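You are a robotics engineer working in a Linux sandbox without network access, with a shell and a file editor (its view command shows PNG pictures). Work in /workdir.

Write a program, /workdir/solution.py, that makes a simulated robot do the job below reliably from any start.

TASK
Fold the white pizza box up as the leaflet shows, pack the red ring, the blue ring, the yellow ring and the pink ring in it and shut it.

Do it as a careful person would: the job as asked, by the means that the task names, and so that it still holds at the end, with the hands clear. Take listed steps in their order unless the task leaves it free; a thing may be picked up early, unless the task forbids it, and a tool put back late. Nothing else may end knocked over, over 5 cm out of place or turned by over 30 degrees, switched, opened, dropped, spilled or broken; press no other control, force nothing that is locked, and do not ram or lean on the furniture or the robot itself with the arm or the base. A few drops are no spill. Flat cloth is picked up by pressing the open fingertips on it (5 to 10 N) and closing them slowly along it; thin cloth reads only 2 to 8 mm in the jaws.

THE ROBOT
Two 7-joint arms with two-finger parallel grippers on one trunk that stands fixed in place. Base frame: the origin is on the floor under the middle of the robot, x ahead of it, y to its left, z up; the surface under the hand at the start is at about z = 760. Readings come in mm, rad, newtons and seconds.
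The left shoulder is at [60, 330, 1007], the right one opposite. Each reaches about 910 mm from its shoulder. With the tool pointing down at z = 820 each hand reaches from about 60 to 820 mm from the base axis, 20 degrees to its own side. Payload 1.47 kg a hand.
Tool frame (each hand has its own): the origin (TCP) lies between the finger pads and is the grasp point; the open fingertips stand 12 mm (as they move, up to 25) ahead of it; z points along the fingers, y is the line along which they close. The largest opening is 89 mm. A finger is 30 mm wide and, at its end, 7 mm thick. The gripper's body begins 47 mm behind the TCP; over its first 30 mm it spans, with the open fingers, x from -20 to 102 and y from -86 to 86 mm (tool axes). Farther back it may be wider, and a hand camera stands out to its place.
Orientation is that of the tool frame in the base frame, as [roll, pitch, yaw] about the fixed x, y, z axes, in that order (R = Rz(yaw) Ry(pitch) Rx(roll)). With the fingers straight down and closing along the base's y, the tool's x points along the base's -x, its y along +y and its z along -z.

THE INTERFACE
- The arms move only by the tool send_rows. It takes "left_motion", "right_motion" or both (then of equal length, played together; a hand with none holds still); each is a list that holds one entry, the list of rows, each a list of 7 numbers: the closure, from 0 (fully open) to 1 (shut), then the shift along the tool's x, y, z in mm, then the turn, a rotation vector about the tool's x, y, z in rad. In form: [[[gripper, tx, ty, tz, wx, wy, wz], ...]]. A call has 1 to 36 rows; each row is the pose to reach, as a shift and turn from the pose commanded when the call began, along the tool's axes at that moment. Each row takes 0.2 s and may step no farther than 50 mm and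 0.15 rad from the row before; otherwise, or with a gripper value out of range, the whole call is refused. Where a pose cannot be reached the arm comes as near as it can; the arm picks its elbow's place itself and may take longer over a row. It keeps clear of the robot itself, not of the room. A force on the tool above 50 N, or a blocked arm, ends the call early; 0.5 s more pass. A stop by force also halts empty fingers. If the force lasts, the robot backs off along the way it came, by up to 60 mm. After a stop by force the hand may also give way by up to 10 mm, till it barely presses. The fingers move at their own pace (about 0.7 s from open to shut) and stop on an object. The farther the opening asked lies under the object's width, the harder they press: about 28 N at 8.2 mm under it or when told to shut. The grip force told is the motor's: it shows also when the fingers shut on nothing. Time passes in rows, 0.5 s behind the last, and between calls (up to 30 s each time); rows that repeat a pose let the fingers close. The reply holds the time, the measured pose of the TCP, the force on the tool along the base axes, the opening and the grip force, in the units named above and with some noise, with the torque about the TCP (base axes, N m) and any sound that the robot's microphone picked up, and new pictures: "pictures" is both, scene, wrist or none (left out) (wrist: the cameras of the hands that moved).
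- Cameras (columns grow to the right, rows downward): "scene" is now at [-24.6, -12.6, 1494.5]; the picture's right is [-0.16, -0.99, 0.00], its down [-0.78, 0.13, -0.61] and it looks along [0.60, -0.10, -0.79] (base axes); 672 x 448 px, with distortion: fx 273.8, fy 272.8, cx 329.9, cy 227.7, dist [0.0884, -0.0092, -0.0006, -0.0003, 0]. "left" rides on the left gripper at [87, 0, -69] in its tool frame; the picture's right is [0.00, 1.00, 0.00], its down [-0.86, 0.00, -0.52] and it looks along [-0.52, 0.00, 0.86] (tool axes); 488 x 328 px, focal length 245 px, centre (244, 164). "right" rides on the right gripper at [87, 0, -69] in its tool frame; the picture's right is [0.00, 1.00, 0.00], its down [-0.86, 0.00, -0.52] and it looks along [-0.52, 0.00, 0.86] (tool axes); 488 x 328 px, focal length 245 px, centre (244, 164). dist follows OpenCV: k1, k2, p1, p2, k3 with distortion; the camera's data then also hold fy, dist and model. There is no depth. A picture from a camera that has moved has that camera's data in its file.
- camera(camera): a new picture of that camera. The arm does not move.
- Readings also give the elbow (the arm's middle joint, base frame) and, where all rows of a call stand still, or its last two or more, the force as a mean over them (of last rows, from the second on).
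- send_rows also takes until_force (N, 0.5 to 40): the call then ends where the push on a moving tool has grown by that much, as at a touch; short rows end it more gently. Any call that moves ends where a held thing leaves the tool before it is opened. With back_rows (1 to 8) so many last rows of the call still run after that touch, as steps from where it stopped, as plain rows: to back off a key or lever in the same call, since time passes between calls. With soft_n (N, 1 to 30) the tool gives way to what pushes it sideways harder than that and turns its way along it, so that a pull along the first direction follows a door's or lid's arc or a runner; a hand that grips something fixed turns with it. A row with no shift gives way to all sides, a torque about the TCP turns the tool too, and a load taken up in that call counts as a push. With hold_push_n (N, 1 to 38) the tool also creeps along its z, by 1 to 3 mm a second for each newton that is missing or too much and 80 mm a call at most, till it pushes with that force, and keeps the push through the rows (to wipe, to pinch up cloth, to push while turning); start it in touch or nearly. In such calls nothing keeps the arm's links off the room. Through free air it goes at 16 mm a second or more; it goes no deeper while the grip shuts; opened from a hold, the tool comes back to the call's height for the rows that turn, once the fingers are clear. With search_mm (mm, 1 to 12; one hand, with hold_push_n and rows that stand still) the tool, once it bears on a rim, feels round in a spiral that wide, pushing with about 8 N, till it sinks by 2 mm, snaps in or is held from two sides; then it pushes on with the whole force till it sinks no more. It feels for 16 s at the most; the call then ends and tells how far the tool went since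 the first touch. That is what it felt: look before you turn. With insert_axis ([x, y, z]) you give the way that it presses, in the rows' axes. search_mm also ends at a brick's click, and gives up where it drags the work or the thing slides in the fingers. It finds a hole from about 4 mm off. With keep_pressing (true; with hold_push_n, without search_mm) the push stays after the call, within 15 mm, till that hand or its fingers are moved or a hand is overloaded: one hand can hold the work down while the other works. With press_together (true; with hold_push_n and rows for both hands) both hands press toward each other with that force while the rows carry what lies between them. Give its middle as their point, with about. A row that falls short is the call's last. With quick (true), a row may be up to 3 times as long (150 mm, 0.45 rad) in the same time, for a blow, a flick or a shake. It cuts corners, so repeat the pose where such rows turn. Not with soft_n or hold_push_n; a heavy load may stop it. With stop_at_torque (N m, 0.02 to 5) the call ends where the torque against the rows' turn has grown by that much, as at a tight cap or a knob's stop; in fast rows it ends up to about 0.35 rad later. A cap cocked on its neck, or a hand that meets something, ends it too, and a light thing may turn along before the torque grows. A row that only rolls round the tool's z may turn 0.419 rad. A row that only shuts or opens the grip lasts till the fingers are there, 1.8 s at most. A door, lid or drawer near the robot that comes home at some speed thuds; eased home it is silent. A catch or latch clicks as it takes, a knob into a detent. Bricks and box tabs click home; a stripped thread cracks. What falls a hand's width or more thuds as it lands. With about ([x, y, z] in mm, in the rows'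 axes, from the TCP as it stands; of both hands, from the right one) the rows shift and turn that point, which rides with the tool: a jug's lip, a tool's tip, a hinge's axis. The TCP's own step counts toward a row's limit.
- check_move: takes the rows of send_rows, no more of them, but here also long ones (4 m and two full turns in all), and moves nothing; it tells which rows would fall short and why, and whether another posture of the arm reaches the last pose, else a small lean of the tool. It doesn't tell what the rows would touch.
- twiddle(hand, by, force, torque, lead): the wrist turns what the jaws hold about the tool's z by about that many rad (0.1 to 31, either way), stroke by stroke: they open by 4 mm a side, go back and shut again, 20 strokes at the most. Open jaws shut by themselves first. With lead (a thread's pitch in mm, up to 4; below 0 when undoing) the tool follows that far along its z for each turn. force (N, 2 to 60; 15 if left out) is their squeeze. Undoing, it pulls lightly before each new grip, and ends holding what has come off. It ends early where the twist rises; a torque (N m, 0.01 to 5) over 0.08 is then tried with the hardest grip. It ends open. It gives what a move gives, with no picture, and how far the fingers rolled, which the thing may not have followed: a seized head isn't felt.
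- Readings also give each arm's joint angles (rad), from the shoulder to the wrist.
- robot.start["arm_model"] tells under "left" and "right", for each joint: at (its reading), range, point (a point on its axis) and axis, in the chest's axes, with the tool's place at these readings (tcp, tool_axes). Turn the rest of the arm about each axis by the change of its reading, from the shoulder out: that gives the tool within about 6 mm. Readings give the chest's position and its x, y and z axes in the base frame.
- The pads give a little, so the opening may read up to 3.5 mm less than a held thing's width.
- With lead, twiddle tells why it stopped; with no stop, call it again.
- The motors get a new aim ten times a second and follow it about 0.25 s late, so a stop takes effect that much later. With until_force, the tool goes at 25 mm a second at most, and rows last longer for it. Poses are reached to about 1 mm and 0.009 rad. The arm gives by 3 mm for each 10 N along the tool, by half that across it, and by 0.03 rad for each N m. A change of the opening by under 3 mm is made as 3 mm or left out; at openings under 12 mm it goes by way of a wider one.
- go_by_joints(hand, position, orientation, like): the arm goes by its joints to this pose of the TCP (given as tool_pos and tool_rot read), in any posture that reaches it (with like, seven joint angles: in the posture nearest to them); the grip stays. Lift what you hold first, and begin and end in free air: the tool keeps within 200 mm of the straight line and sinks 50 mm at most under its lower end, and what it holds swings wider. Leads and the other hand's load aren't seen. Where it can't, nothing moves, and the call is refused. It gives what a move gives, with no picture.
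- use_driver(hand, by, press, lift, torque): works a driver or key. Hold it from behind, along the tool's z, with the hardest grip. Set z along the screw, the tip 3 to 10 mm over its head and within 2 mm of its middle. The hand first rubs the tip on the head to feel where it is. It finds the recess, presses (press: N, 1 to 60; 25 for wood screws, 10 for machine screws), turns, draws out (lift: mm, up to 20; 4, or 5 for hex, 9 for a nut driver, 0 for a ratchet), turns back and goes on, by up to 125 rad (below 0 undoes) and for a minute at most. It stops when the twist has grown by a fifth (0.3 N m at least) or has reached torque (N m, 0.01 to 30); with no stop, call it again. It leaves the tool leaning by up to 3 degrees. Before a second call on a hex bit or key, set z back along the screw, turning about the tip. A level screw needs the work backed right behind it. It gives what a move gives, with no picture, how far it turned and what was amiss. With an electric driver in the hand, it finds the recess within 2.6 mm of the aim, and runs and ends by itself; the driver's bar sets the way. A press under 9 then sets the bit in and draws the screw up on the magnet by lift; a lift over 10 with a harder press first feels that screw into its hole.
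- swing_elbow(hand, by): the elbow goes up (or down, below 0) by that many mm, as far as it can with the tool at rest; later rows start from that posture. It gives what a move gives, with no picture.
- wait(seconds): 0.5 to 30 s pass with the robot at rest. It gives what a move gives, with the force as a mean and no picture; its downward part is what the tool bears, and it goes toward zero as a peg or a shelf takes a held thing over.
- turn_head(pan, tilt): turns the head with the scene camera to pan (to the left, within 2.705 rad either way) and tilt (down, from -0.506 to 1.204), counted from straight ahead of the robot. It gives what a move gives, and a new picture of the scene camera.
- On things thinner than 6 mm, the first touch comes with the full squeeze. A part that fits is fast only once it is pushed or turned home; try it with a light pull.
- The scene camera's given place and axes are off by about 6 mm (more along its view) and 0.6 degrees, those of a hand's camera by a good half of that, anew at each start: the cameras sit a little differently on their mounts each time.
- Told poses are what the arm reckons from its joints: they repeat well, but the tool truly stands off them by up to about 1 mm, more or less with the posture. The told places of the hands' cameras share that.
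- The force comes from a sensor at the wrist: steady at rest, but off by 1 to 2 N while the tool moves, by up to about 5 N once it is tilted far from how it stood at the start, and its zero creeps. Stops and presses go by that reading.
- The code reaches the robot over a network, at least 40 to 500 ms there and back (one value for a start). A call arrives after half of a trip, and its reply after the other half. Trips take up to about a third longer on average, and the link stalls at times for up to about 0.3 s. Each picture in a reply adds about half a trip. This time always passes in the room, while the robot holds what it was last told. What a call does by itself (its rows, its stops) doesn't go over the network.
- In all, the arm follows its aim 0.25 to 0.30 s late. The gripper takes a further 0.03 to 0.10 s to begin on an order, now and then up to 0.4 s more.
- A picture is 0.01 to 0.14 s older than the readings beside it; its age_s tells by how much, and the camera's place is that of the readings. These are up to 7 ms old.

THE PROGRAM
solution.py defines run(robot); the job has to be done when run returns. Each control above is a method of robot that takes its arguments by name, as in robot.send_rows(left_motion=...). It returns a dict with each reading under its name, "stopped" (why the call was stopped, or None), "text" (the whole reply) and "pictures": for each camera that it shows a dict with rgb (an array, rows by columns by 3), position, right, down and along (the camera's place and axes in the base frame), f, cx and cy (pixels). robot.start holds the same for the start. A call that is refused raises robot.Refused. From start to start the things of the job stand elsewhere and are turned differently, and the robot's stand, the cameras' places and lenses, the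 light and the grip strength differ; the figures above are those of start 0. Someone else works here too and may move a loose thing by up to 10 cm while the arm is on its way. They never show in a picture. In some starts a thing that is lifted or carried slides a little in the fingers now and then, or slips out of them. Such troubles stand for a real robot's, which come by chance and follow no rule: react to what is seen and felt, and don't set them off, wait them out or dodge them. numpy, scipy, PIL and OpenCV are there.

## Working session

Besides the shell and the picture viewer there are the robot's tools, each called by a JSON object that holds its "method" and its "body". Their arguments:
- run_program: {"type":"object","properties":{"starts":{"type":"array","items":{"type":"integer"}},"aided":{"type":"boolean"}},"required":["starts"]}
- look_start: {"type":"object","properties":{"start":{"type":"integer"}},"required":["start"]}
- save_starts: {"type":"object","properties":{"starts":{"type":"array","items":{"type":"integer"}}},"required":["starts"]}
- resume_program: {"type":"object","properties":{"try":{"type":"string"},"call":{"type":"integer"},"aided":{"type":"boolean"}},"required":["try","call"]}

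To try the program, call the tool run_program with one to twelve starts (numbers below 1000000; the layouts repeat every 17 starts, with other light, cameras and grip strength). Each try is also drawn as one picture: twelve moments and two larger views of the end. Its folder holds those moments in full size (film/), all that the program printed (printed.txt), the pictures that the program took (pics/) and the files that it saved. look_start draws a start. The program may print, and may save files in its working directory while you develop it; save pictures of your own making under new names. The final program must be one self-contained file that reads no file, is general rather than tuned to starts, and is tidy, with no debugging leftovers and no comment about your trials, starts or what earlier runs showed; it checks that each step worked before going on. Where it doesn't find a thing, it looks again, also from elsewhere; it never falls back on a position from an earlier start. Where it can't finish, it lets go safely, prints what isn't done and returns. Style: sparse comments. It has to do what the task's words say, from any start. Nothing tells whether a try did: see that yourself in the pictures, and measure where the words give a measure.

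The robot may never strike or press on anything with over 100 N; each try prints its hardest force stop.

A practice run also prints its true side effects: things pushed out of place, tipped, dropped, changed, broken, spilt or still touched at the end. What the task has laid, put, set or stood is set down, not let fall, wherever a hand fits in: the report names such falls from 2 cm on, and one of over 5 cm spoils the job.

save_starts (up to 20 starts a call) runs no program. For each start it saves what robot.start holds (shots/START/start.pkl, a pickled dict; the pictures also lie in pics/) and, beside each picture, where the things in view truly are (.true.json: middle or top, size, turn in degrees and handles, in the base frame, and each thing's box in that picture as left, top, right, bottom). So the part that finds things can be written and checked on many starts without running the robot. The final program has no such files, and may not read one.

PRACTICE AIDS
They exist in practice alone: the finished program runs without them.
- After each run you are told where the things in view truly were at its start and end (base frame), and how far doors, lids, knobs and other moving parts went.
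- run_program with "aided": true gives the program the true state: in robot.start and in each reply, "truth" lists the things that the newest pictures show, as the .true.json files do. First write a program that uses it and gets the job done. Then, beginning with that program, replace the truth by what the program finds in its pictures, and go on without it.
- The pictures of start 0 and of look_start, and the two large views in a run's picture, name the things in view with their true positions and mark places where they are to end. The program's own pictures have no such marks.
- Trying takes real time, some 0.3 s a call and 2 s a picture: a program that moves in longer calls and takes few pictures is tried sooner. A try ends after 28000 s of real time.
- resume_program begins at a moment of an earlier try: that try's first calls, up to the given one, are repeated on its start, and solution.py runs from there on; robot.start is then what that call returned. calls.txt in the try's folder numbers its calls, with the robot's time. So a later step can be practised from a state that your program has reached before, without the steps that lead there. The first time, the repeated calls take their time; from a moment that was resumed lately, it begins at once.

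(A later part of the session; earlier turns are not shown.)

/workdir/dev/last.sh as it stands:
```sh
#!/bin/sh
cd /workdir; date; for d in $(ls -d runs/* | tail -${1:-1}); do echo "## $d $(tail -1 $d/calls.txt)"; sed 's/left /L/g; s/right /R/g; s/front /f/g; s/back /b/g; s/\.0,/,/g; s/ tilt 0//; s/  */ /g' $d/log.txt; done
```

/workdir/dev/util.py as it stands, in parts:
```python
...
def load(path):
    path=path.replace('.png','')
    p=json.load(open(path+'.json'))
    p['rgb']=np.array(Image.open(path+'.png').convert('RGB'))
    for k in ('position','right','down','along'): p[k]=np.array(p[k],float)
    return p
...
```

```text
truly, parts that move: white pizza box left back ear turns from 90 (shut) to 0 (open) degrees: 0 at the start, 0 to 0 on the way, 0 at the end; white pizza box back wall turns from 90 (shut) to 0 (open) degrees: -0 at the start, -0 to -0 on the way, 0 at the end; white pizza box left side turns from 90 (shut) to 0 (open) degrees: 0 at the start, 0 to 0 on the way, 0 at the end; white pizza box left lid wing turns from 90 (shut) to 0 (open) degrees: 0 at the start, 0 to 0 on the way, 0 at the end; white pizza box lid turns from 90 (shut) to 0 (open) degrees: -0 at the start, -0 to -0 on the way, -0 at the end; white pizza box right back ear turns from 90 (shut) to 0 (open) degrees: 0 at the start, 0 to 0 on the way, 0 at the end; white pizza box left front ear turns from 90 (shut) to 0 (open) degrees: -0 at the start, -0 to -0 on the way, 0 at the end; white pizza box right side turns from 90 (shut) to 0 (open) degrees: 0 at the start, 0 to 0 on the way, 0 at the end

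start 6: the program ran to its end; ended at 38 s after 20 calls; force stops 0; side effects: none; picture: runs/027_start6/film.png
truly, at the start (base frame, mm): white pizza box middle [590.0, 106.0, 761.0], turned 0.0 degrees; red ring middle [531.0, -185.0, 780.0], turned -150.0 degrees; white pizza box inside top [590.0, 108.0, 763.0], turned 0.0 degrees; blue ring middle [458.0, -228.0, 780.0], turned -150.0 degrees; yellow ring middle [574.0, -258.0, 780.0], turned -150.0 degrees; pink ring middle [500.0, -301.0, 780.0], turned -150.0 degrees; white pizza box left side middle [489.0, 106.0, 761.0], turned to 0.0 degrees (shut 90.0, open 0.0); white pizza box left front ear middle [489.0, 4.0, 761.0], turned to -0.0 degrees (shut 90.0, open 0.0); white pizza box left back ear middle [490.0, 206.0, 761.0], turned to 0.0 degrees (shut 90.0, open 0.0); white pizza box front wall middle [590.0, 5.0, 761.0], turned to -0.0 degrees (shut 90.0, open 0.0); white pizza box wall top middle [590.0, -22.0, 761.0], turned to -0.0 degrees (shut 90.0, open 0.0); white pizza box inner wall middle [590.0, -49.0, 761.0], turned to -0.0 degrees (shut 90.0, open 0.0); white pizza box back wall middle [590.0, 207.0, 761.0], turned to -0.0 degrees (shut 90.0, open 0.0); napkin ring board middle [516.0, -243.0, 766.0], turned -150.0 degrees; white pizza box right side middle [691.0, 106.0, 761.0], turned to 0.0 degrees (shut 90.0, open 0.0); white pizza box left lid wing middle [500.0, 305.0, 761.0], turned to 0.0 degrees (shut 90.0, open 0.0)
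truly, at the end (base frame, mm): white pizza box middle [519.0, 105.0, 761.0], turned 0.0 degrees; red ring middle [531.0, -185.0, 780.0], turned -150.0 degrees; white pizza box inside top [519.0, 107.0, 763.0], turned 0.0 degrees; blue ring middle [458.0, -228.0, 780.0], turned -150.0 degrees; yellow ring middle [574.0, -258.0, 780.0], turned -150.0 degrees; pink ring middle [500.0, -301.0, 780.0], turned -150.0 degrees; white pizza box front wall middle [519.0, 4.0, 762.0], turned to 0.0 degrees (shut 90.0, open 0.0); white pizza box wall top middle [519.0, -23.0, 762.0], turned to 0.0 degrees (shut 90.0, open 0.0); white pizza box left back ear middle [418.0, 205.0, 762.0], turned to 0.0 degrees (shut 90.0, open 0.0); white pizza box inner wall middle [519.0, -50.0, 762.0], turned to 0.0 degrees (shut 90.0, open 0.0); white pizza box right front ear middle [619.0, 3.0, 762.0], turned to 0.0 degrees (shut 90.0, open 0.0); white pizza box right side middle [620.0, 105.0, 762.0], turned to 0.0 degrees (shut 90.0, open 0.0); white pizza box left lid wing middle [429.0, 305.0, 762.0], turned to 0.0 degrees (shut 90.0, open 0.0); white pizza box left front ear middle [418.0, 3.0, 762.0], turned to 0.0 degrees (shut 90.0, open 0.0); white pizza box left side middle [418.0, 105.0, 762.0], turned to 0.0 degrees (shut 90.0, open 0.0); white pizza box back wall middle [519.0, 206.0, 762.0], turned to 0.0 degrees (shut 90.0, open 0.0)
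truly, parts that move: white pizza box left side turns from 90 (shut) to 0 (open) degrees: 0 at the start, 0 to 0 on the way, 0 at the end; white pizza box left front ear turns from 90 (shut) to 0 (open) degrees: -0 at the start, -0 to -0 on the way, 0 at the end; white pizza box left back ear turns from 90 (shut) to 0 (open) degrees: 0 at the start, 0 to 0 on the way, 0 at the end; white pizza box front wall turns from 90 (shut) to 0 (open) degrees: -0 at the start, -0 to -0 on the way, 0 at the end; white pizza box wall top turns from 90 (shut) to 0 (open) degrees: -0 at the start, -0 to -0 on the way, 0 at the end; white pizza box inner wall turns from 90 (shut) to 0 (open) degrees: -0 at the start, -0 to -0 on the way, 0 at the end; white pizza box back wall turns from 90 (shut) to 0 (open) degrees: -0 at the start, -0 to -0 on the way, 0 at the end; white pizza box right side turns from 90 (shut) to 0 (open) degrees: 0 at the start, -0.1 to 0 on the way, 0 at the end

start 7: the program ran to its end; ended at 22 s after 14 calls; force stops 0; side effects: none; picture: runs/027_start7/film.png
truly, at the start (base frame, mm): white pizza box middle [498.0, 96.0, 761.0], turned -5.0 degrees; red ring middle [368.0, -177.0, 780.0], turned -110.0 degrees; white pizza box inside top [499.0, 97.0, 763.0], turned -5.0 degrees; blue ring middle [338.0, -257.0, 780.0], turned -110.0 degrees; yellow ring middle [448.0, -206.0, 780.0], turned -110.0 degrees; pink ring middle [418.0, -286.0, 780.0], turned -110.0 degrees; white pizza box front wall middle [489.0, -5.0, 761.0], turned to -0.0 degrees (shut 90.0, open 0.0); white pizza box wall top middle [487.0, -32.0, 761.0], turned to -0.0 degrees (shut 90.0, open 0.0); white pizza box left front ear middle [389.0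, 3.0, 761.0], turned to -0.0 degrees (shut 90.0, open 0.0); white pizza box left side middle [398.0, 105.0, 761.0], turned to 0.0 degrees (shut 90.0, open 0.0); white pizza box inner wall middle [484.0, -59.0, 761.0], turned to -0.0 degrees (shut 90.0, open 0.0); white pizza box right front ear middle [589.0, -16.0, 761.0], turned to -0.0 degrees (shut 90.0, open 0.0); white pizza box right side middle [599.0, 86.0, 761.0], turned to 0.0 degrees (shut 90.0, open 0.0); white pizza box back wall middle [508.0, 196.0, 761.0], turned to -0.0 degrees (shut 90.0, open 0.0); white pizza box left back ear middle [408.0, 204.0, 761.0], turned to 0.0 degrees (shut 90.0, open 0.0); white pizza box right back ear middle [608.0, 186.0, 761.0], turned to 0.0 degrees (shut 90.0, open 0.0)
truly, at the end (base frame, mm): white pizza box middle [498.0, 95.0, 761.0], turned -5.0 degrees; red ring middle [368.0, -177.0, 780.0], turned -110.0 degrees; white pizza box inside top [499.0, 97.0, 763.0], turned -5.0 degrees; blue ring middle [338.0, -257.0, 780.0], turned -110.0 degrees; yellow ring middle [448.0, -206.0, 780.0], turned -110.0 degrees; pink ring middle [418.0, -286.0, 780.0], turned -110.0 degrees; white pizza box front wall middle [489.0, -5.0, 762.0], turned to 0.0 degrees (shut 90.0, open 0.0); white pizza box wall top middle [487.0, -32.0, 762.0], turned to -0.0 degrees (shut 90.0, open 0.0); white pizza box left back ear middle [408.0, 204.0, 762.0], turned to 0.0 degrees (shut 90.0, open 0.0); white pizza box right side middle [599.0, 86.0, 762.0], turned to 0.0 degrees (shut 90.0, open 0.0); white pizza box inner wall middle [484.0, -59.0, 762.0], turned to -0.0 degrees (shut 90.0, open 0.0); white pizza box right front ear middle [589.0, -16.0, 762.0], turned to 0.0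 degrees (shut 90.0, open 0.0); white pizza box left lid wing middle [427.0, 302.0, 762.0], turned to 0.0 degrees (shut 90.0, open 0.0); white pizza box left side middle [398.0, 105.0, 762.0], turned to 0.0 degrees (shut 90.0, open 0.0); white pizza box left front ear middle [389.0, 3.0, 762.0], turned to 0.0 degrees (shut 90.0, open 0.0); white pizza box back wall middle [508.0, 196.0, 762.0], turned to 0.0 degrees (shut 90.0, open 0.0)
truly, parts that move: white pizza box front wall turns from 90 (shut) to 0 (open) degrees: -0 at the start, -0 to -0 on the way, 0 at the end; white pizza box wall top turns from 90 (shut) to 0 (open) degrees: -0 at the start, -0 to -0 on the way, -0 at the end; white pizza box left front ear turns from 90 (shut) to 0 (open) degrees: -0 at the start, -0 to -0 on the way, 0 at the end; white pizza box left side turns from 90 (shut) to 0 (open) degrees: 0 at the start, 0 to 0 on the way, 0 at the end; white pizza box inner wall turns from 90 (shut) to 0 (open) degrees: -0 at the start, -0 to -0 on the way, -0 at the end; white pizza box right front ear turns from 90 (shut) to 0 (open) degrees: -0 at the start, -0 to -0 on the way, 0 at the end; white pizza box right side turns from 90 (shut) to 0 (open) degrees: 0 at the start, 0 to 0 on the way, 0 at the end; white pizza box back wall turns from 90 (shut) to 0 (open) degrees: -0 at the start, -0 to -0 on the way, 0 at the end

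start 8: the program ran to its end; ended at 31 s after 20 calls; force stops 0; side effects: none; picture: runs/027_start8/film.png
truly, at the start (base frame, mm): white pizza box middle [598.0, 98.0, 761.0], turned 2.0 degrees; red ring middle [435.0, -207.0, 780.0], turned -87.0 degrees; white pizza box inside top [598.0, 100.0, 763.0], turned 2.0 degrees; blue ring middle [439.0, -292.0, 780.0], turned -87.0 degrees; yellow ring middle [520.0, -203.0, 780.0], turned -87.0 degrees; pink ring middle [524.0, -287.0, 780.0], turned -87.0 degrees; white pizza box left side middle [498.0, 94.0, 761.0], turned to 0.0 degrees (shut 90.0, open 0.0); white pizza box left back ear middle [494.0, 194.0, 761.0], turned to 0.0 degrees (shut 90.0, open 0.0); napkin ring board middle [480.0, -247.0, 766.0], turned -87.0 degrees; white pizza box left front ear middle [501.0, -8.0, 761.0], turned to -0.0 degrees (shut 90.0, open 0.0); white pizza box back wall middle [595.0, 199.0, 761.0], turned to -0.0 degrees (shut 90.0, open 0.0); white pizza box left lid wing middle [501.0, 294.0, 761.0], turned to 0.0 degrees (shut 90.0, open 0.0); white pizza box front wall middle [602.0, -3.0, 761.0], turned to -0.0 degrees (shut 90.0, open 0.0); white pizza box lid middle [591.0, 294.0, 761.0], turned to -0.0 degrees (shut 90.0, open 0.0); white pizza box wall top middle [603.0, -30.0, 761.0], turned to -0.0 degrees (shut 90.0, open 0.0); white pizza box inner wall middle [604.0, -57.0, 761.0], turned to -0.0 degrees (shut 90.0, open 0.0)
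truly, at the end (base frame, mm): white pizza box middle [527.0, 93.0, 761.0], turned 3.0 degrees; red ring middle [435.0, -207.0, 780.0], turned -87.0 degrees; white pizza box inside top [527.0, 95.0, 763.0], turned 3.0 degrees; blue ring middle [439.0, -292.0, 780.0], turned -87.0 degrees; yellow ring middle [520.0, -203.0, 780.0], turned -87.0 degrees; pink ring middle [524.0, -287.0, 780.0], turned -87.0 degrees; white pizza box front wall middle [532.0, -7.0, 762.0], turned to 0.0 degrees (shut 90.0, open 0.0); white pizza box wall top middle [533.0, -35.0, 762.0], turned to -0.0 degrees (shut 90.0, open 0.0); white pizza box left back ear middle [422.0, 189.0, 762.0], turned to 0.1 degrees (shut 90.0, open 0.0); white pizza box inner wall middle [534.0, -62.0, 762.0], turned to -0.0 degrees (shut 90.0, open 0.0); white pizza box right side middle [628.0, 98.0, 762.0], turned to 0.0 degrees (shut 90.0, open 0.0); white pizza box right front ear middle [632.0, -5.0, 762.0], turned to 0.1 degrees (shut 90.0, open 0.0); white pizza box left lid wing middle [428.0, 288.0, 762.0], turned to 0.0 degrees (shut 90.0, open 0.0); white pizza box left side middle [427.0, 89.0, 762.0], turned to 0.0 degrees (shut 90.0, open 0.0); white pizza box left front ear middle [431.0, -14.0, 762.0], turned to 0.0 degrees (shut 90.0, open 0.0); white pizza box back wall middle [523.0, 194.0, 762.0], turned to 0.0 degrees (shut 90.0, open 0.0)
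truly, parts that move: white pizza box left side turns from 90 (shut) to 0 (open) degrees: 0 at the start, 0 to 0 on the way, 0 at the end; white pizza box left back ear turns from 90 (shut) to 0 (open) degrees: 0 at the start, 0 to 0.1 on the way, 0.1 at the end; white pizza box left front ear turns from 90 (shut) to 0 (open) degrees: -0 at the start, -0 to -0 on the way, 0 at the end; white pizza box back wall turns from 90 (shut) to 0 (open) degrees: -0 at the start, -0 to -0 on the way, 0 at the end; white pizza box left lid wing turns from 90 (shut) to 0 (open) degrees: 0 at the start, 0 to 0 on the way, 0 at the end; white pizza box front wall turns from 90 (shut) to 0 (open) degrees: -0 at the start, -0 to -0 on the way, 0 at the end; white pizza box lid turns from 90 (shut) to 0 (open) degrees: -0 at the start, -0 to -0 on the way, 0 at the end; white pizza box wall top turns from 90 (shut) to 0 (open) degrees: -0 at the start, -0 to -0 on the way, -0 at the end

start 9: the program ran to its end; ended at 32 s after 20 calls; force stops 0; side effects: none; picture: runs/027_start9/film.png
truly, at the start (base frame, mm): white pizza box middle [598.0, 102.0, 761.0], turned -3.0 degrees; red ring middle [706.0, -229.0, 780.0], turned 133.0 degrees; white pizza box inside top [598.0, 104.0, 763.0], turned -3.0 degrees; blue ring middle [649.0, -167.0, 780.0], turned 133.0 degrees; yellow ring middle [644.0, -287.0, 780.0], turned 133.0 degrees; pink ring middle [586.0, -225.0, 780.0], turned 133.0 degrees; white pizza box left side middle [498.0, 107.0, 761.0], turned to 0.0 degrees (shut 90.0, open 0.0); white pizza box left front ear middle [492.0, 5.0, 761.0], turned to -0.0 degrees (shut 90.0, open 0.0); white pizza box left back ear middle [503.0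, 207.0, 761.0], turned to 0.0 degrees (shut 90.0, open 0.0); napkin ring board middle [646.0, -227.0, 766.0], turned 133.0 degrees; white pizza box inner wall middle [590.0, -53.0, 761.0], turned to -0.0 degrees (shut 90.0, open 0.0); white pizza box front wall middle [593.0, 1.0, 761.0], turned to -0.0 degrees (shut 90.0, open 0.0); white pizza box wall top middle [591.0, -26.0, 761.0], turned to -0.0 degrees (shut 90.0, open 0.0); white pizza box back wall middle [603.0, 203.0, 761.0], turned to -0.0 degrees (shut 90.0, open 0.0); white pizza box left lid wing middle [518.0, 306.0, 761.0], turned to 0.0 degrees (shut 90.0, open 0.0); white pizza box lid middle [608.0, 298.0, 761.0], turned to -0.0 degrees (shut 90.0, open 0.0)
truly, at the end (base frame, mm): white pizza box middle [526.0, 105.0, 761.0], turned -3.0 degrees; white pizza box inside top [526.0, 106.0, 763.0], turned -3.0 degrees; blue ring middle [649.0, -167.0, 780.0], turned 133.0 degrees; yellow ring middle [644.0, -287.0, 780.0], turned 133.0 degrees; pink ring middle [586.0, -225.0, 780.0], turned 133.0 degrees; white pizza box front wall middle [521.0, 4.0, 762.0], turned to 0.0 degrees (shut 90.0, open 0.0); white pizza box wall top middle [520.0, -23.0, 762.0], turned to -0.0 degrees (shut 90.0, open 0.0); white pizza box left back ear middle [431.0, 210.0, 762.0], turned to 0.1 degrees (shut 90.0, open 0.0); white pizza box inner wall middle [519.0, -50.0, 762.0], turned to -0.0 degrees (shut 90.0, open 0.0); white pizza box right side middle [627.0, 100.0, 762.0], turned to 0.0 degrees (shut 90.0, open 0.0); white pizza box right front ear middle [622.0, -3.0, 762.0], turned to 0.0 degrees (shut 90.0, open 0.0); white pizza box left lid wing middle [446.0, 308.0, 762.0], turned to 0.0 degrees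 (shut 90.0, open 0.0); white pizza box left side middle [426.0, 110.0, 762.0], turned to 0.0 degrees (shut 90.0, open 0.0); white pizza box left front ear middle [421.0, 7.0, 762.0], turned to 0.0 degrees (shut 90.0, open 0.0); white pizza box back wall middle [531.0, 205.0, 762.0], turned to 0.0 degrees (shut 90.0, open 0.0); white pizza box lid middle [536.0, 301.0, 762.0], turned to -0.0 degrees (shut 90.0, open 0.0)
truly, parts that move: white pizza box left side turns from 90 (shut) to 0 (open) degrees: 0 at the start, 0 to 0 on the way, 0 at the end; white pizza box left front ear turns from 90 (shut) to 0 (open) degrees: -0 at the start, -0 to -0 on the way, 0 at the end; white pizza box left back ear turns from 90 (shut) to 0 (open) degrees: 0 at the start, 0 to 0.1 on the way, 0.1 at the end; white pizza box inner wall turns from 90 (shut) to 0 (open) degrees: -0 at the start, -0 to -0 on the way, -0 at the end; white pizza box front wall turns from 90 (shut) to 0 (open) degrees: -0 at the start, -0 to -0 on the way, 0 at the end; white pizza box wall top turns from 90 (shut) to 0 (open) degrees: -0 at the start, -0 to -0 on the way, -0 at the end; white pizza box back wall turns from 90 (shut) to 0 (open) degrees: -0 at the start, -0 to -0 on the way, 0 at the end; white pizza box left lid wing turns from 90 (shut) to 0 (open) degrees: 0 at the start, 0 to 0 on the way, 0 at the end

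start 10: the program ran to its end; ended at 30 s after 20 calls; force stops 0; side effects: none; picture: runs/027_start10/film.png
truly, at the start (base frame, mm): white pizza box middle [590.0, 56.0, 761.0], turned 0.0 degrees; red ring middle [427.0, -281.0, 780.0], turned -54.0 degrees; white pizza box inside top [590.0, 58.0, 763.0], turned 0.0 degrees; blue ring middle [477.0, -350.0, 780.0], turned -54.0 degrees; yellow ring middle [496.0, -231.0, 780.0], turned -54.0 degrees; pink ring middle [546.0, -300.0, 780.0], turned -54.0 degrees; white pizza box left side middle [489.0, 56.0, 761.0], turned to 0.0 degrees (shut 90.0, open 0.0); white pizza box left front ear middle [489.0, -46.0, 761.0], turned to -0.0 degrees (shut 90.0, open 0.0); white pizza box left back ear middle [490.0, 157.0, 761.0], turned to 0.0 degrees (shut 90.0, open 0.0); white pizza box front wall middle [590.0, -44.0, 761.0], turned to -0.0 degrees (shut 90.0, open 0.0); white pizza box wall top middle [590.0, -72.0, 761.0], turned to -0.0 degrees (shut 90.0, open 0.0); white pizza box inner wall middle [590.0, -99.0, 761.0], turned to -0.0 degrees (shut 90.0, open 0.0); white pizza box back wall middle [590.0, 157.0, 761.0], turned to -0.0 degrees (shut 90.0, open 0.0); napkin ring board middle [486.0, -290.0, 766.0], turned -54.0 degrees; white pizza box right side middle [691.0, 56.0, 761.0], turned to 0.0 degrees (shut 90.0, open 0.0); white pizza box right front ear middle [691.0, -46.0, 761.0], turned to -0.0 degrees (shut 90.0, open 0.0)
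truly, at the end (base frame, mm): white pizza box middle [519.0, 56.0, 761.0], turned 0.0 degrees; red ring middle [427.0, -281.0, 780.0], turned -54.0 degrees; white pizza box inside top [519.0, 57.0, 763.0], turned 0.0 degrees; blue ring middle [477.0, -350.0, 780.0], turned -54.0 degrees; yellow ring middle [496.0, -231.0, 780.0], turned -54.0 degrees; pink ring middle [546.0, -300.0, 780.0], turned -54.0 degrees; white pizza box front wall middle [519.0, -45.0, 762.0], turned to 0.0 degrees (shut 90.0, open 0.0); white pizza box wall top middle [519.0, -73.0, 762.0], turned to -0.0 degrees (shut 90.0, open 0.0); white pizza box left back ear middle [418.0, 156.0, 762.0], turned to 0.1 degrees (shut 90.0, open 0.0); white pizza box inner wall middle [518.0, -100.0, 762.0], turned to -0.0 degrees (shut 90.0, open 0.0); white pizza box right side middle [619.0, 56.0, 762.0], turned to 0.0 degrees (shut 90.0, open 0.0); white pizza box right front ear middle [619.0, -47.0, 762.0], turned to 0.1 degrees (shut 90.0, open 0.0); white pizza box left lid wing middle [428.0, 255.0, 762.0], turned to 0.0 degrees (shut 90.0, open 0.0); white pizza box left side middle [418.0, 56.0, 762.0], turned to 0.0 degrees (shut 90.0, open 0.0); white pizza box left front ear middle [418.0, -47.0, 762.0], turned to 0.0 degrees (shut 90.0, open 0.0); white pizza box back wall middle [519.0, 156.0, 762.0], turned to 0.0 degrees (shut 90.0, open 0.0)
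truly, parts that move: white pizza box left side turns from 90 (shut) to 0 (open) degrees: 0 at the start, 0 to 0 on the way, 0 at the end; white pizza box left front ear turns from 90 (shut) to 0 (open) degrees: -0 at the start, -0 to -0 on the way, 0 at the end; white pizza box left back ear turns from 90 (shut) to 0 (open) degrees: 0 at the start, 0 to 0.1 on the way, 0.1 at the end; white pizza box front wall turns from 90 (shut) to 0 (open) degrees: -0 at the start, -0 to -0 on the way, 0 at the end; white pizza box wall top turns from 90 (shut) to 0 (open) degrees: -0 at the start, -0 to -0 on the way, -0 at the end; white pizza box inner wall turns from 90 (shut) to 0 (open) degrees: -0 at the start, -0 to -0 on the way, -0 at the end; white pizza box back wall turns from 90 (shut) to 0 (open) degrees: -0 at the start, -0 to -0 on the way, 0 at the end; white pizza box right side turns from 90 (shut) to 0 (open) degrees: 0 at the start, -0.1 to 0 on the way, 0 at the end

start 11: the program ran to its end; ended at 33 s after 20 calls; force stops 0; side effects: none; picture: runs/027_start11/film.png
truly, at the start (base frame, mm): white pizza box middle [600.0, 30.0, 761.0], turned -5.0 degrees; red ring middle [638.0, -305.0, 780.0], turned 125.0 degrees; white pizza box inside top [600.0, 32.0, 763.0], turned -5.0 degrees; blue ring middle [589.0, -235.0, 780.0], turned 125.0 degrees; yellow ring middle [568.0, -354.0, 780.0], turned 125.0 degrees; pink ring middle [520.0, -284.0, 780.0], turned 125.0 degrees; white pizza box left back ear middle [508.0, 138.0, 761.0], turned to 0.0 degrees (shut 90.0, open 0.0); white pizza box left side middle [499.0, 38.0, 761.0], turned to 0.0 degrees (shut 90.0, open 0.0); white pizza box back wall middle [608.0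, 130.0, 761.0], turned to -0.0 degrees (shut 90.0, open 0.0); white pizza box left lid wing middle [526.0, 236.0, 761.0], turned to 0.0 degrees (shut 90.0, open 0.0); white pizza box left front ear middle [491.0, -64.0, 761.0], turned to -0.0 degrees (shut 90.0, open 0.0); napkin ring board middle [579.0, -295.0, 766.0], turned 125.0 degrees; white pizza box lid middle [616.0, 226.0, 761.0], turned to -0.0 degrees (shut 90.0, open 0.0); white pizza box front wall middle [591.0, -71.0, 761.0], turned to -0.0 degrees (shut 90.0, open 0.0); white pizza box wall top middle [589.0, -98.0, 761.0], turned to -0.0 degrees (shut 90.0, open 0.0); white pizza box right back ear middle [708.0, 122.0, 761.0], turned to 0.0 degrees (shut 90.0, open 0.0)
truly, at the end (base frame, mm): white pizza box middle [530.0, 34.0, 762.0], turned -4.0 degrees; red ring middle [638.0, -305.0, 780.0], turned 125.0 degrees; white pizza box inside top [530.0, 36.0, 763.0], turned -4.0 degrees; blue ring middle [589.0, -235.0, 780.0], turned 125.0 degrees; yellow ring middle [568.0, -354.0, 780.0], turned 125.0 degrees; pink ring middle [520.0, -284.0, 780.0], turned 125.0 degrees; white pizza box front wall middle [522.0, -66.0, 762.0], turned to 0.0 degrees (shut 90.0, open 0.0); white pizza box wall top middle [520.0, -94.0, 762.0], turned to -0.0 degrees (shut 90.0, open 0.0); white pizza box left back ear middle [437.0, 141.0, 762.0], turned to 0.1 degrees (shut 90.0, open 0.0); white pizza box right side middle [630.0, 27.0, 762.0], turned to 0.0 degrees (shut 90.0, open 0.0); white pizza box inner wall middle [518.0, -121.0, 762.0], turned to -0.0 degrees (shut 90.0, open 0.0); white pizza box right front ear middle [622.0, -76.0, 762.0], turned to 0.0 degrees (shut 90.0, open 0.0); white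 pizza box left lid wing middle [455.0, 240.0, 762.0], turned to 0.0 degrees (shut 90.0, open 0.0); white pizza box left side middle [429.0, 42.0, 762.0], turned to 0.0 degrees (shut 90.0, open 0.0); white pizza box left front ear middle [422.0, -61.0, 762.0], turned to 0.0 degrees (shut 90.0, open 0.0); white pizza box back wall middle [537.0, 135.0, 762.0], turned to -0.0 degrees (shut 90.0, open 0.0)
truly, parts that move: white pizza box left back ear turns from 90 (shut) to 0 (open) degrees: 0 at the start, 0 to 0.1 on the way, 0.1 at the end; white pizza box left side turns from 90 (shut) to 0 (open) degrees: 0 at the start, 0 to 0 on the way, 0 at the end; white pizza box back wall turns from 90 (shut) to 0 (open) degrees: -0 at the start, -0 to -0 on the way, -0 at the end; white pizza box left lid wing turns from 90 (shut) to 0 (open) degrees: 0 at the start, 0 to 0 on the way, 0 at the end; white pizza box left front ear turns from 90 (shut) to 0 (open) degrees: -0 at the start, -0 to -0 on the way, 0 at the end; white pizza box lid turns from 90 (shut) to 0 (open) degrees: -0 at the start, -0 to -0 on the way, 0 at the end; white pizza box front wall turns from 90 (shut) to 0 (open) degrees: -0 at the start, -0 to -0 on the way, 0 at the end; white pizza box wall top turns from 90 (shut) to 0 (open) degrees: -0 at the start, -0 to -0 on the way, -0 at the end

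start 12: the program ran to its end; ended at 37 s after 20 calls; force stops 0; side effects: none; picture: runs/027_start12/film.png
truly, at the start (base frame, mm): white pizza box middle [598.0, 96.0, 761.0], turned 3.0 degrees; red ring middle [528.0, -298.0, 780.0], turned 99.0 degrees; white pizza box inside top [598.0, 98.0, 763.0], turned 3.0 degrees; blue ring middle [516.0, -214.0, 780.0], turned 99.0 degrees; yellow ring middle [444.0, -311.0, 780.0], turned 99.0 degrees; pink ring middle [432.0, -227.0, 780.0], turned 99.0 degrees; napkin ring board middle [480.0, -263.0, 766.0], turned 99.0 degrees; white pizza box left side middle [497.0, 91.0, 761.0], turned to 0.0 degrees (shut 90.0, open 0.0); white pizza box left front ear middle [503.0, -11.0, 761.0], turned to -0.0 degrees (shut 90.0, open 0.0); white pizza box left back ear middle [492.0, 191.0, 761.0], turned to 0.0 degrees (shut 90.0, open 0.0); white pizza box front wall middle [603.0, -4.0, 761.0], turned to -0.0 degrees (shut 90.0, open 0.0); white pizza box wall top middle [605.0, -32.0, 761.0], turned to -0.0 degrees (shut 90.0, open 0.0); white pizza box inner wall middle [606.0, -59.0, 761.0], turned to -0.0 degrees (shut 90.0, open 0.0); white pizza box back wall middle [592.0, 197.0, 761.0], turned to -0.0 degrees (shut 90.0, open 0.0); white pizza box left lid wing middle [497.0, 290.0, 761.0], turned to 0.0 degrees (shut 90.0, open 0.0); drying box plug middle [820.0, -498.0, 920.0], turned -180.0 degrees
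truly, at the end (base frame, mm): white pizza box middle [527.0, 92.0, 761.0], turned 3.0 degrees; red ring middle [528.0, -298.0, 780.0], turned 99.0 degrees; white pizza box inside top [527.0, 94.0, 763.0], turned 3.0 degrees; blue ring middle [516.0, -214.0, 780.0], turned 99.0 degrees; yellow ring middle [444.0, -311.0, 780.0], turned 99.0 degrees; pink ring middle [432.0, -227.0, 780.0], turned 99.0 degrees; white pizza box front wall middle [533.0, -9.0, 762.0], turned to 0.0 degrees (shut 90.0, open 0.0); white pizza box wall top middle [534.0, -36.0, 762.0], turned to 0.0 degrees (shut 90.0, open 0.0); white pizza box left back ear middle [422.0, 187.0, 762.0], turned to 0.1 degrees (shut 90.0, open 0.0); white pizza box inner wall middle [536.0, -63.0, 762.0], turned to -0.0 degrees (shut 90.0, open 0.0); white pizza box right side middle [628.0, 98.0, 762.0], turned to 0.0 degrees (shut 90.0, open 0.0); white pizza box right front ear middle [633.0, -5.0, 762.0], turned to 0.0 degrees (shut 90.0, open 0.0); white pizza box left lid wing middle [426.0, 286.0, 762.0], turned to 0.0 degrees (shut 90.0, open 0.0); white pizza box left side middle [427.0, 87.0, 762.0], turned to 0.0 degrees (shut 90.0, open 0.0); white pizza box left front ear middle [433.0, -16.0, 762.0], turned to 0.0 degrees (shut 90.0, open 0.0); white pizza box back wall middle [522.0, 193.0, 762.0], turned to 0.0 degrees (shut 90.0, open 0.0)
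truly, parts that move: white pizza box left side turns from 90 (shut) to 0 (open) degrees: 0 at the start, 0 to 0 on the way, 0 at the end; white pizza box left front ear turns from 90 (shut) to 0 (open) degrees: -0 at the start, -0 to -0 on the way, 0 at the end; white pizza box left back ear turns from 90 (shut) to 0 (open) degrees: 0 at the start, 0 to 0.1 on the way, 0.1 at the end; white pizza box front wall turns from 90 (shut) to 0 (open) degrees: -0 at the start, -0 to -0 on the way, 0 at the end; white pizza box wall top turns from 90 (shut) to 0 (open) degrees: -0 at the start, -0 to -0 on the way, 0 at the end; white pizza box inner wall turns from 90 (shut) to 0 (open) degrees: -0 at the start, -0 to -0 on the way, -0 at the end; white pizza box back wall turns from 90 (shut) to 0 (open) degrees: -0 at the start, -0 to -0 on the way, 0 at the end; white pizza box left lid wing turns from 90 (shut) to 0 (open) degrees: 0 at the start, 0 to 0 on the way, 0 at the end

start 14: the program ran to its end; ended at 34 s after 20 calls; force stops 0; side effects: none; picture: runs/027_start14/film.png
truly, at the start (base frame, mm): white pizza box middle [590.0, 56.0, 761.0], turned 0.0 degrees; red ring middle [520.0, -234.0, 780.0], turned -145.0 degrees; white pizza box inside top [590.0, 58.0, 763.0], turned 0.0 degrees; blue ring middle [450.0, -283.0, 780.0], turned -145.0 degrees; yellow ring middle [569.0, -303.0, 780.0], turned -145.0 degrees; pink ring middle [500.0, -352.0, 780.0], turned -145.0 degrees; white pizza box left side middle [489.0, 56.0, 761.0], turned to 0.0 degrees (shut 90.0, open 0.0); white pizza box left front ear middle [489.0, -46.0, 761.0], turned to -0.0 degrees (shut 90.0, open 0.0); white pizza box front wall middle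 [590.0, -45.0, 761.0], turned to -0.0 degrees (shut 90.0, open 0.0); white pizza box left back ear middle [490.0, 156.0, 761.0], turned to 0.0 degrees (shut 90.0, open 0.0); white pizza box wall top middle [590.0, -72.0, 761.0], turned to -0.0 degrees (shut 90.0, open 0.0); white pizza box inner wall middle [590.0, -99.0, 761.0], turned to -0.0 degrees (shut 90.0, open 0.0); napkin ring board middle [510.0, -293.0, 766.0], turned -145.0 degrees; white pizza box back wall middle [590.0, 157.0, 761.0], turned to -0.0 degrees (shut 90.0, open 0.0); white pizza box right side middle [691.0, 56.0, 761.0], turned to 0.0 degrees (shut 90.0, open 0.0); white pizza box right front ear middle [691.0, -46.0, 761.0], turned to -0.0 degrees (shut 90.0, open 0.0)
truly, at the end (base frame, mm): white pizza box middle [518.0, 56.0, 761.0], turned 0.0 degrees; red ring middle [520.0, -234.0, 780.0], turned -145.0 degrees; white pizza box inside top [518.0, 58.0, 763.0], turned 0.0 degrees; blue ring middle [450.0, -283.0, 780.0], turned -145.0 degrees; yellow ring middle [569.0, -303.0, 780.0], turned -145.0 degrees; pink ring middle [500.0, -352.0, 780.0], turned -145.0 degrees; white pizza box front wall middle [518.0, -45.0, 762.0], turned to 0.0 degrees (shut 90.0, open 0.0); white pizza box wall top middle [518.0, -72.0, 762.0], turned to -0.0 degrees (shut 90.0, open 0.0); white pizza box left back ear middle [418.0, 157.0, 762.0], turned to 0.0 degrees (shut 90.0, open 0.0); white pizza box inner wall middle [518.0, -99.0, 762.0], turned to -0.0 degrees (shut 90.0, open 0.0); white pizza box right front ear middle [618.0, -47.0, 762.0], turned to 0.0 degrees (shut 90.0, open 0.0); white pizza box right side middle [619.0, 56.0, 762.0], turned to 0.0 degrees (shut 90.0, open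 0.0); white pizza box left lid wing middle [429.0, 256.0, 762.0], turned to 0.0 degrees (shut 90.0, open 0.0); white pizza box left front ear middle [417.0, -46.0, 762.0], turned to 0.0 degrees (shut 90.0, open 0.0); white pizza box left side middle [418.0, 57.0, 762.0], turned to 0.0 degrees (shut 90.0, open 0.0); white pizza box back wall middle [519.0, 157.0, 762.0], turned to 0.0 degrees (shut 90.0, open 0.0)
truly, parts that move: white pizza box left side turns from 90 (shut) to 0 (open) degrees: 0 at the start, 0 to 0 on the way, 0 at the end; white pizza box left front ear turns from 90 (shut) to 0 (open) degrees: -0 at the start, -0 to -0 on the way, 0 at the end; white pizza box front wall turns from 90 (shut) to 0 (open) degrees: -0 at the start, -0 to -0 on the way, 0 at the end; white pizza box left back ear turns from 90 (shut) to 0 (open) degrees: 0 at the start, 0 to 0 on the way, 0 at the end; white pizza box wall top turns from 90 (shut) to 0 (open) degrees: -0 at the start, -0 to -0 on the way, -0 at the end; white pizza box inner wall turns from 90 (shut) to 0 (open) degrees: -0 at the start, -0 to -0 on the way, -0 at the end; white pizza box back wall turns from 90 (shut) to 0 (open) degrees: -0 at the start, -0 to -0 on the way, 0 at the end; white pizza box right side turns from 90 (shut) to 0 (open) degrees: 0 at the start, -0.1 to 0 on the way, 0 at the end

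start 15: the program ran to its end; ended at 29 s after 20 calls; force stops 0; side effects: none; picture: runs/027_start15/film.png
truly, at the start (base frame, mm): white pizza box middle [540.0, 106.0, 761.0], turned 0.0 degrees; red ring middle [533.0, -147.0, 780.0], turned -109.0 degrees; white pizza box inside top [540.0, 108.0, 763.0], turned 0.0 degrees; blue ring middle [506.0, -228.0, 780.0], turned -109.0 degrees; yellow ring middle [614.0, -174.0, 780.0], turned -109.0 degrees; pink ring middle [587.0, -255.0, 780.0], turned -109.0 degrees; white pizza box front wall middle [540.0, 5.0, 761.0], turned to -0.0 degrees (shut 90.0, open 0.0); white pizza box left side middle [439.0, 106.0, 761.0], turned to 0.0 degrees (shut 90.0, open 0.0); white pizza box wall top middle [540.0, -22.0, 761.0], turned to -0.0 degrees (shut 90.0, open 0.0); white pizza box right side middle [641.0, 106.0, 761.0], turned to 0.0 degrees (shut 90.0, open 0.0); white pizza box left front ear middle [439.0, 4.0, 761.0], turned to -0.0 degrees (shut 90.0, open 0.0); white pizza box back wall middle [540.0, 207.0, 761.0], turned to -0.0 degrees (shut 90.0, open 0.0); white pizza box inner wall middle [540.0, -49.0, 761.0], turned to -0.0 degrees (shut 90.0, open 0.0); white pizza box right front ear middle [641.0, 4.0, 761.0], turned to -0.0 degrees (shut 90.0, open 0.0); white pizza box left back ear middle [440.0, 206.0, 761.0], turned to 0.0 degrees (shut 90.0, open 0.0); white pizza box right back ear middle [641.0, 206.0, 761.0], turned to 0.0 degrees (shut 90.0, open 0.0)
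truly, at the end (base frame, mm): white pizza box middle [514.0, 106.0, 761.0], turned 0.0 degrees; red ring middle [533.0, -147.0, 780.0], turned -109.0 degrees; white pizza box inside top [514.0, 107.0, 763.0], turned 0.0 degrees; blue ring middle [506.0, -228.0, 780.0], turned -109.0 degrees; yellow ring middle [614.0, -174.0, 780.0], turned -109.0 degrees; pink ring middle [587.0, -255.0, 780.0], turned -109.0 degrees; white pizza box front wall middle [515.0, 5.0, 762.0], turned to 0.0 degrees (shut 90.0, open 0.0); white pizza box wall top middle [515.0, -23.0, 762.0], turned to -0.0 degrees (shut 90.0, open 0.0); white pizza box left back ear middle [413.0, 205.0, 762.0], turned to 0.1 degrees (shut 90.0, open 0.0); white pizza box inner wall middle [515.0, -50.0, 762.0], turned to -0.0 degrees (shut 90.0, open 0.0); white pizza box right side middle [615.0, 106.0, 762.0], turned to 0.0 degrees (shut 90.0, open 0.0); white pizza box right front ear middle [615.0, 4.0, 762.0], turned to 0.0 degrees (shut 90.0, open 0.0); white pizza box left lid wing middle [423.0, 304.0, 762.0], turned to 0.0 degrees (shut 90.0, open 0.0); white pizza box left side middle [413.0, 105.0, 762.0], turned to 0.0 degrees (shut 90.0, open 0.0); white pizza box left front ear middle [414.0, 3.0, 762.0], turned to 0.0 degrees (shut 90.0, open 0.0); white pizza box back wall middle [514.0, 206.0, 762.0], turned to 0.0 degrees (shut 90.0, open 0.0)
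truly, parts that move: white pizza box front wall turns from 90 (shut) to 0 (open) degrees: -0 at the start, -0 to -0 on the way, 0 at the end; white pizza box left side turns from 90 (shut) to 0 (open) degrees: 0 at the start, 0 to 0 on the way, 0 at the end; white pizza box wall top turns from 90 (shut) to 0 (open) degrees: -0 at the start, -0 to -0 on the way, -0 at the end; white pizza box right side turns from 90 (shut) to 0 (open) degrees: 0 at the start, 0 to 0 on the way, 0 at the end; white pizza box left front ear turns from 90 (shut) to 0 (open) degrees: -0 at the start, -0 to -0 on the way, 0 at the end; white pizza box back wall turns from 90 (shut) to 0 (open) degrees: -0 at the start, -0 to -0 on the way, 0 at the end; white pizza box inner wall turns from 90 (shut) to 0 (open) degrees: -0 at the start, -0 to -0 on the way, -0 at the end; white pizza box right front ear turns from 90 (shut) to 0 (open) degrees: -0 at the start, -0 to -0 on the way, 0 at the end
```

```bash
cd /workdir; dev/last.sh 12
```

```text
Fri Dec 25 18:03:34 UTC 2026
## runs/027_start10 20 29.7 s send_rows
| [590, 56, 761.0] 0.0
over [110.8, -308.1, 1300.1]
pull -0.5 [0.5 0.4 0.9]
pulled | [519, 56, 762.0] 0.0
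hold [ -0.1 -44.3 3. ] [ 2.4 4.9 31.2]
held | [519, 56, 761.0] 0.0 [230, -262, 1242.0]
## runs/027_start11 20 32.9 s send_rows
| [600, 30, 761.0] -5.0
over [95.1, -297.9, 1301.0]
pull -0.3 [0.6 0.1 2.1]
pulled | [530, 34, 762.0] -4.0
hold [ 0.4 -45.4 3.1] [ 2.2 2.3 32.1]
held | [530, 34, 761.0] -4.0 [265.9, -351, 1221.1]
## runs/027_start12 20 36.7 s send_rows
| [598, 96, 761.0] 3.0
over [133.9, -292, 1293.0]
pull -0.5 [0.6 0.2 0.8]
pulled | [527, 92, 762.0] 3.0
hold [ -0.7 -44.5 3.3] [ 3. 3.7 30.9]
held | [527, 92, 761.0] 3.0 [243.1, -248.1, 1227.1]
## runs/027_start14 20 34.2 s send_rows
| [590, 56, 761.0] 0.0
over [111.2, -308, 1298.9]
pull -0.2 [ 0.1 -0.5 1.1]
pulled | [518, 56, 762.0] 0.0
hold [ -0.1 -45.5 2.6] [ 1.8 4. 31.6]
held | [518, 56, 761.0] 0.0 [224.2, -252.1, 1243.0]
## runs/027_start15 20 28.8 s send_rows
| [540, 106, 761.0] 0.0
over [87, -302.9, 1301.9]
pull -0.4 [0.5 0.1 0.6]
pulled | [514, 106, 762.0] 0.0
hold [ -1. -45.2 2.7] [ 2. 2.9 31.8]
held | [514, 106, 761.0] 0.0 [256.6, -275, 1223.9]
## runs/027_start3 
| [540, 56, 761.0] 0.0
## runs/027_start4 20 26.8 s send_rows
| [544, 24, 761.0] -3.0
over [40.1, -290.9, 1300.9]
pull -0.0 [0.6 0. 2.1]
pulled | [514, 25, 762.0] -2.0
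hold [ -0. -44.7 3.3] [ 0.3 2.9 33.2]
held | [514, 25, 761.0] -2.0 [236.8, -309, 1246.1]
## runs/027_start5 14 25.6 s send_rows
| [495, 84, 761.0] -1.0
over [14, -285.1, 1297.9]
hold [ 0.1 -45. 4.2] [ 1.2 3.5 32.3]
held [245.1, -291, 1237.1]
## runs/027_start6 20 38.2 s send_rows
| [590, 106, 761.0] 0.0
over [127, -292.9, 1294.9]
pull -0.2 [ 1. -0.5 1.2]
pulled | [519, 105, 762.0] 0.0
hold [ 0.4 -45.4 2.6] [ 3.5 3.8 30.8]
held | [519, 105, 761.0] 0.0 [239, -245, 1229.1]
## runs/027_start7 14 21.8 s send_rows
| [498, 96, 761.0] -5.0
over [15, -286.1, 1297.8]
hold [ 0. -45.3 3.4] [ 1.6 3.9 30.8]
held | [498, 95, 761.0] -5.0 [245.9, -284.9, 1235.1]
## runs/027_start8 20 31.2 s send_rows
| [598, 98, 761.0] 2.0
over [133, -290, 1292.9]
pull -0.6 [ 0.3 -0. 0.5]
pulled | [527, 93, 762.0] 3.0
hold [ -0.6 -45.5 3.2] [ 3.3 3.9 30.4]
held | [527, 93, 761.0] 3.0 [240.1, -245.1, 1227.9]
## runs/027_start9 20 32.3 s send_rows
| [598, 102, 761.0] -3.0
over [125, -293.1, 1295.0]
pull 0.2 [0.7 0.3 1.5]
pulled | [526, 105, 762.0] -3.0
hold [ 0.1 -44.9 3.3] [ 2.3 3.3 31. ]
held | [526, 105, 761.0] -3.0 [237.9, -243, 1228.9]tail: cannot open 'runs/027_start3/calls.txt' for reading: No such file or directory
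```

```bash
cd /workdir
python3 - <<'E'
import pickle,numpy as np,glob
np.set_printoptions(precision=2,suppress=True,linewidth=200)
for s in range(17):
    st=pickle.load(open(f'/workdir/shots/{s}/start.pkl','rb'))
    c=glob.glob(f'/workdir/runs/027_start{s}/calls.txt')
    t=[l.split()[1] for l in open(c[0]).read().split('\n')[:2]] if c else ''
    print(s,np.round(st['left_tool_pos']),np.round(st['right_tool_pos']),np.round(st['right_tool_rot'][2],1),np.array(st['right_joint angles']),np.round(st['right_elbow']),t)
E
```

```text
0 [ 384.   76. 1112.] [ 405. -225. 1059.] -3.1 [ 0.55 -0.41 -0.2   2.17 -0.08  1.38 -2.77] [   5. -376. 1296.] 
1 [ 463.    6. 1074.] [ 481. -342. 1029.] 3.1 [ 1.22 -0.45 -1.04  2.05 -0.4   1.35 -2.83] [  66. -444. 1282.] 
2 [ 378.  104. 1082.] [ 344. -188. 1118.] 3.1 [ 0.51 -0.52 -0.03  2.09 -0.01  1.57 -2.66] [ -28. -380. 1287.] 
3 [ 463.    8. 1016.] [ 476. -447. 1095.] -3.1 [-1.08 -0.22  0.71  1.84  0.14  1.46  2.75] [  79. -292. 1302.] 
4 [ 462.   -4. 1089.] [ 410. -394. 1103.] -3.1 [-1.2  -0.6   0.72  2.03  0.38  1.59  2.57] [  43. -193. 1271.] ['3.1', '7.5']
5 [ 441.  140. 1027.] [ 435. -310. 1100.] -3.1 [-1.03 -0.56  0.79  1.99  0.38  1.57  2.82] [  28. -204. 1275.] ['3.4', '8.3']
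6 [ 458.   70. 1023.] [ 336. -201. 1032.] -3.1 [ 0.37 -0.6   0.05  2.39  0.03  1.35 -2.74] [ -56. -372. 1278.] ['5.0', '9.6']
7 [460.  46. 992.] [ 421. -355. 1086.] 3.1 [-1.03 -0.57  0.71  2.07  0.36  1.52  2.71] [  26. -205. 1275.] ['3.0', '7.4']
8 [ 441.  140. 1018.] [ 415. -336. 1033.] -3.1 [-1.05 -0.66  0.79  2.23  0.45  1.42  2.69] [  18. -182. 1262.] ['3.2', '7.8']
9 [ 382.   87. 1086.] [ 409. -217. 1064.] -3.1 [ 0.61 -0.39 -0.24  2.14 -0.09  1.39 -2.74] [  13. -378. 1297.] ['4.9', '9.2']
10 [ 463.   18. 1046.] [ 437. -468. 1068.] 3.1 [-1.11 -0.34  0.64  2.02  0.2   1.4   2.61] [  63. -264. 1297.] ['3.1', '7.6']
11 [453.  94. 993.] [ 454. -390. 1034.] -3.1 [-1.05 -0.4   0.76  2.12  0.28  1.32  2.74] [  53. -244. 1292.] ['3.2', '7.9']
12 [ 389.   48. 1093.] [ 426. -370. 1082.] -3.1 [-1.06 -0.54  0.71  2.06  0.34  1.5   2.7 ] [  33. -212. 1279.] ['3.3', '8.0']
13 [ 448.  115. 1044.] [ 391. -248. 1105.] 3.1 [ 0.36 -0.45 -0.09  2.08 -0.04  1.52 -2.86] [ -15. -363. 1293.] 
14 [ 462.    9. 1075.] [ 366. -282. 1104.] -3.1 [ 0.66 -0.61 -0.35  2.15 -0.19  1.57 -2.77] [ -29. -422. 1276.] ['4.7', '9.2']
15 [ 528.   80. 1046.] [ 387. -253. 1066.] -3.1 [ 0.36 -0.49 -0.1   2.21 -0.04  1.41 -2.86] [ -24. -367. 1290.] ['5.0', '9.4']
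16 [ 448.  116. 1040.] [ 386. -255. 1088.] 3.1 [ 0.36 -0.49 -0.1   2.15 -0.05  1.48 -2.87] [ -23. -367. 1290.] 
```

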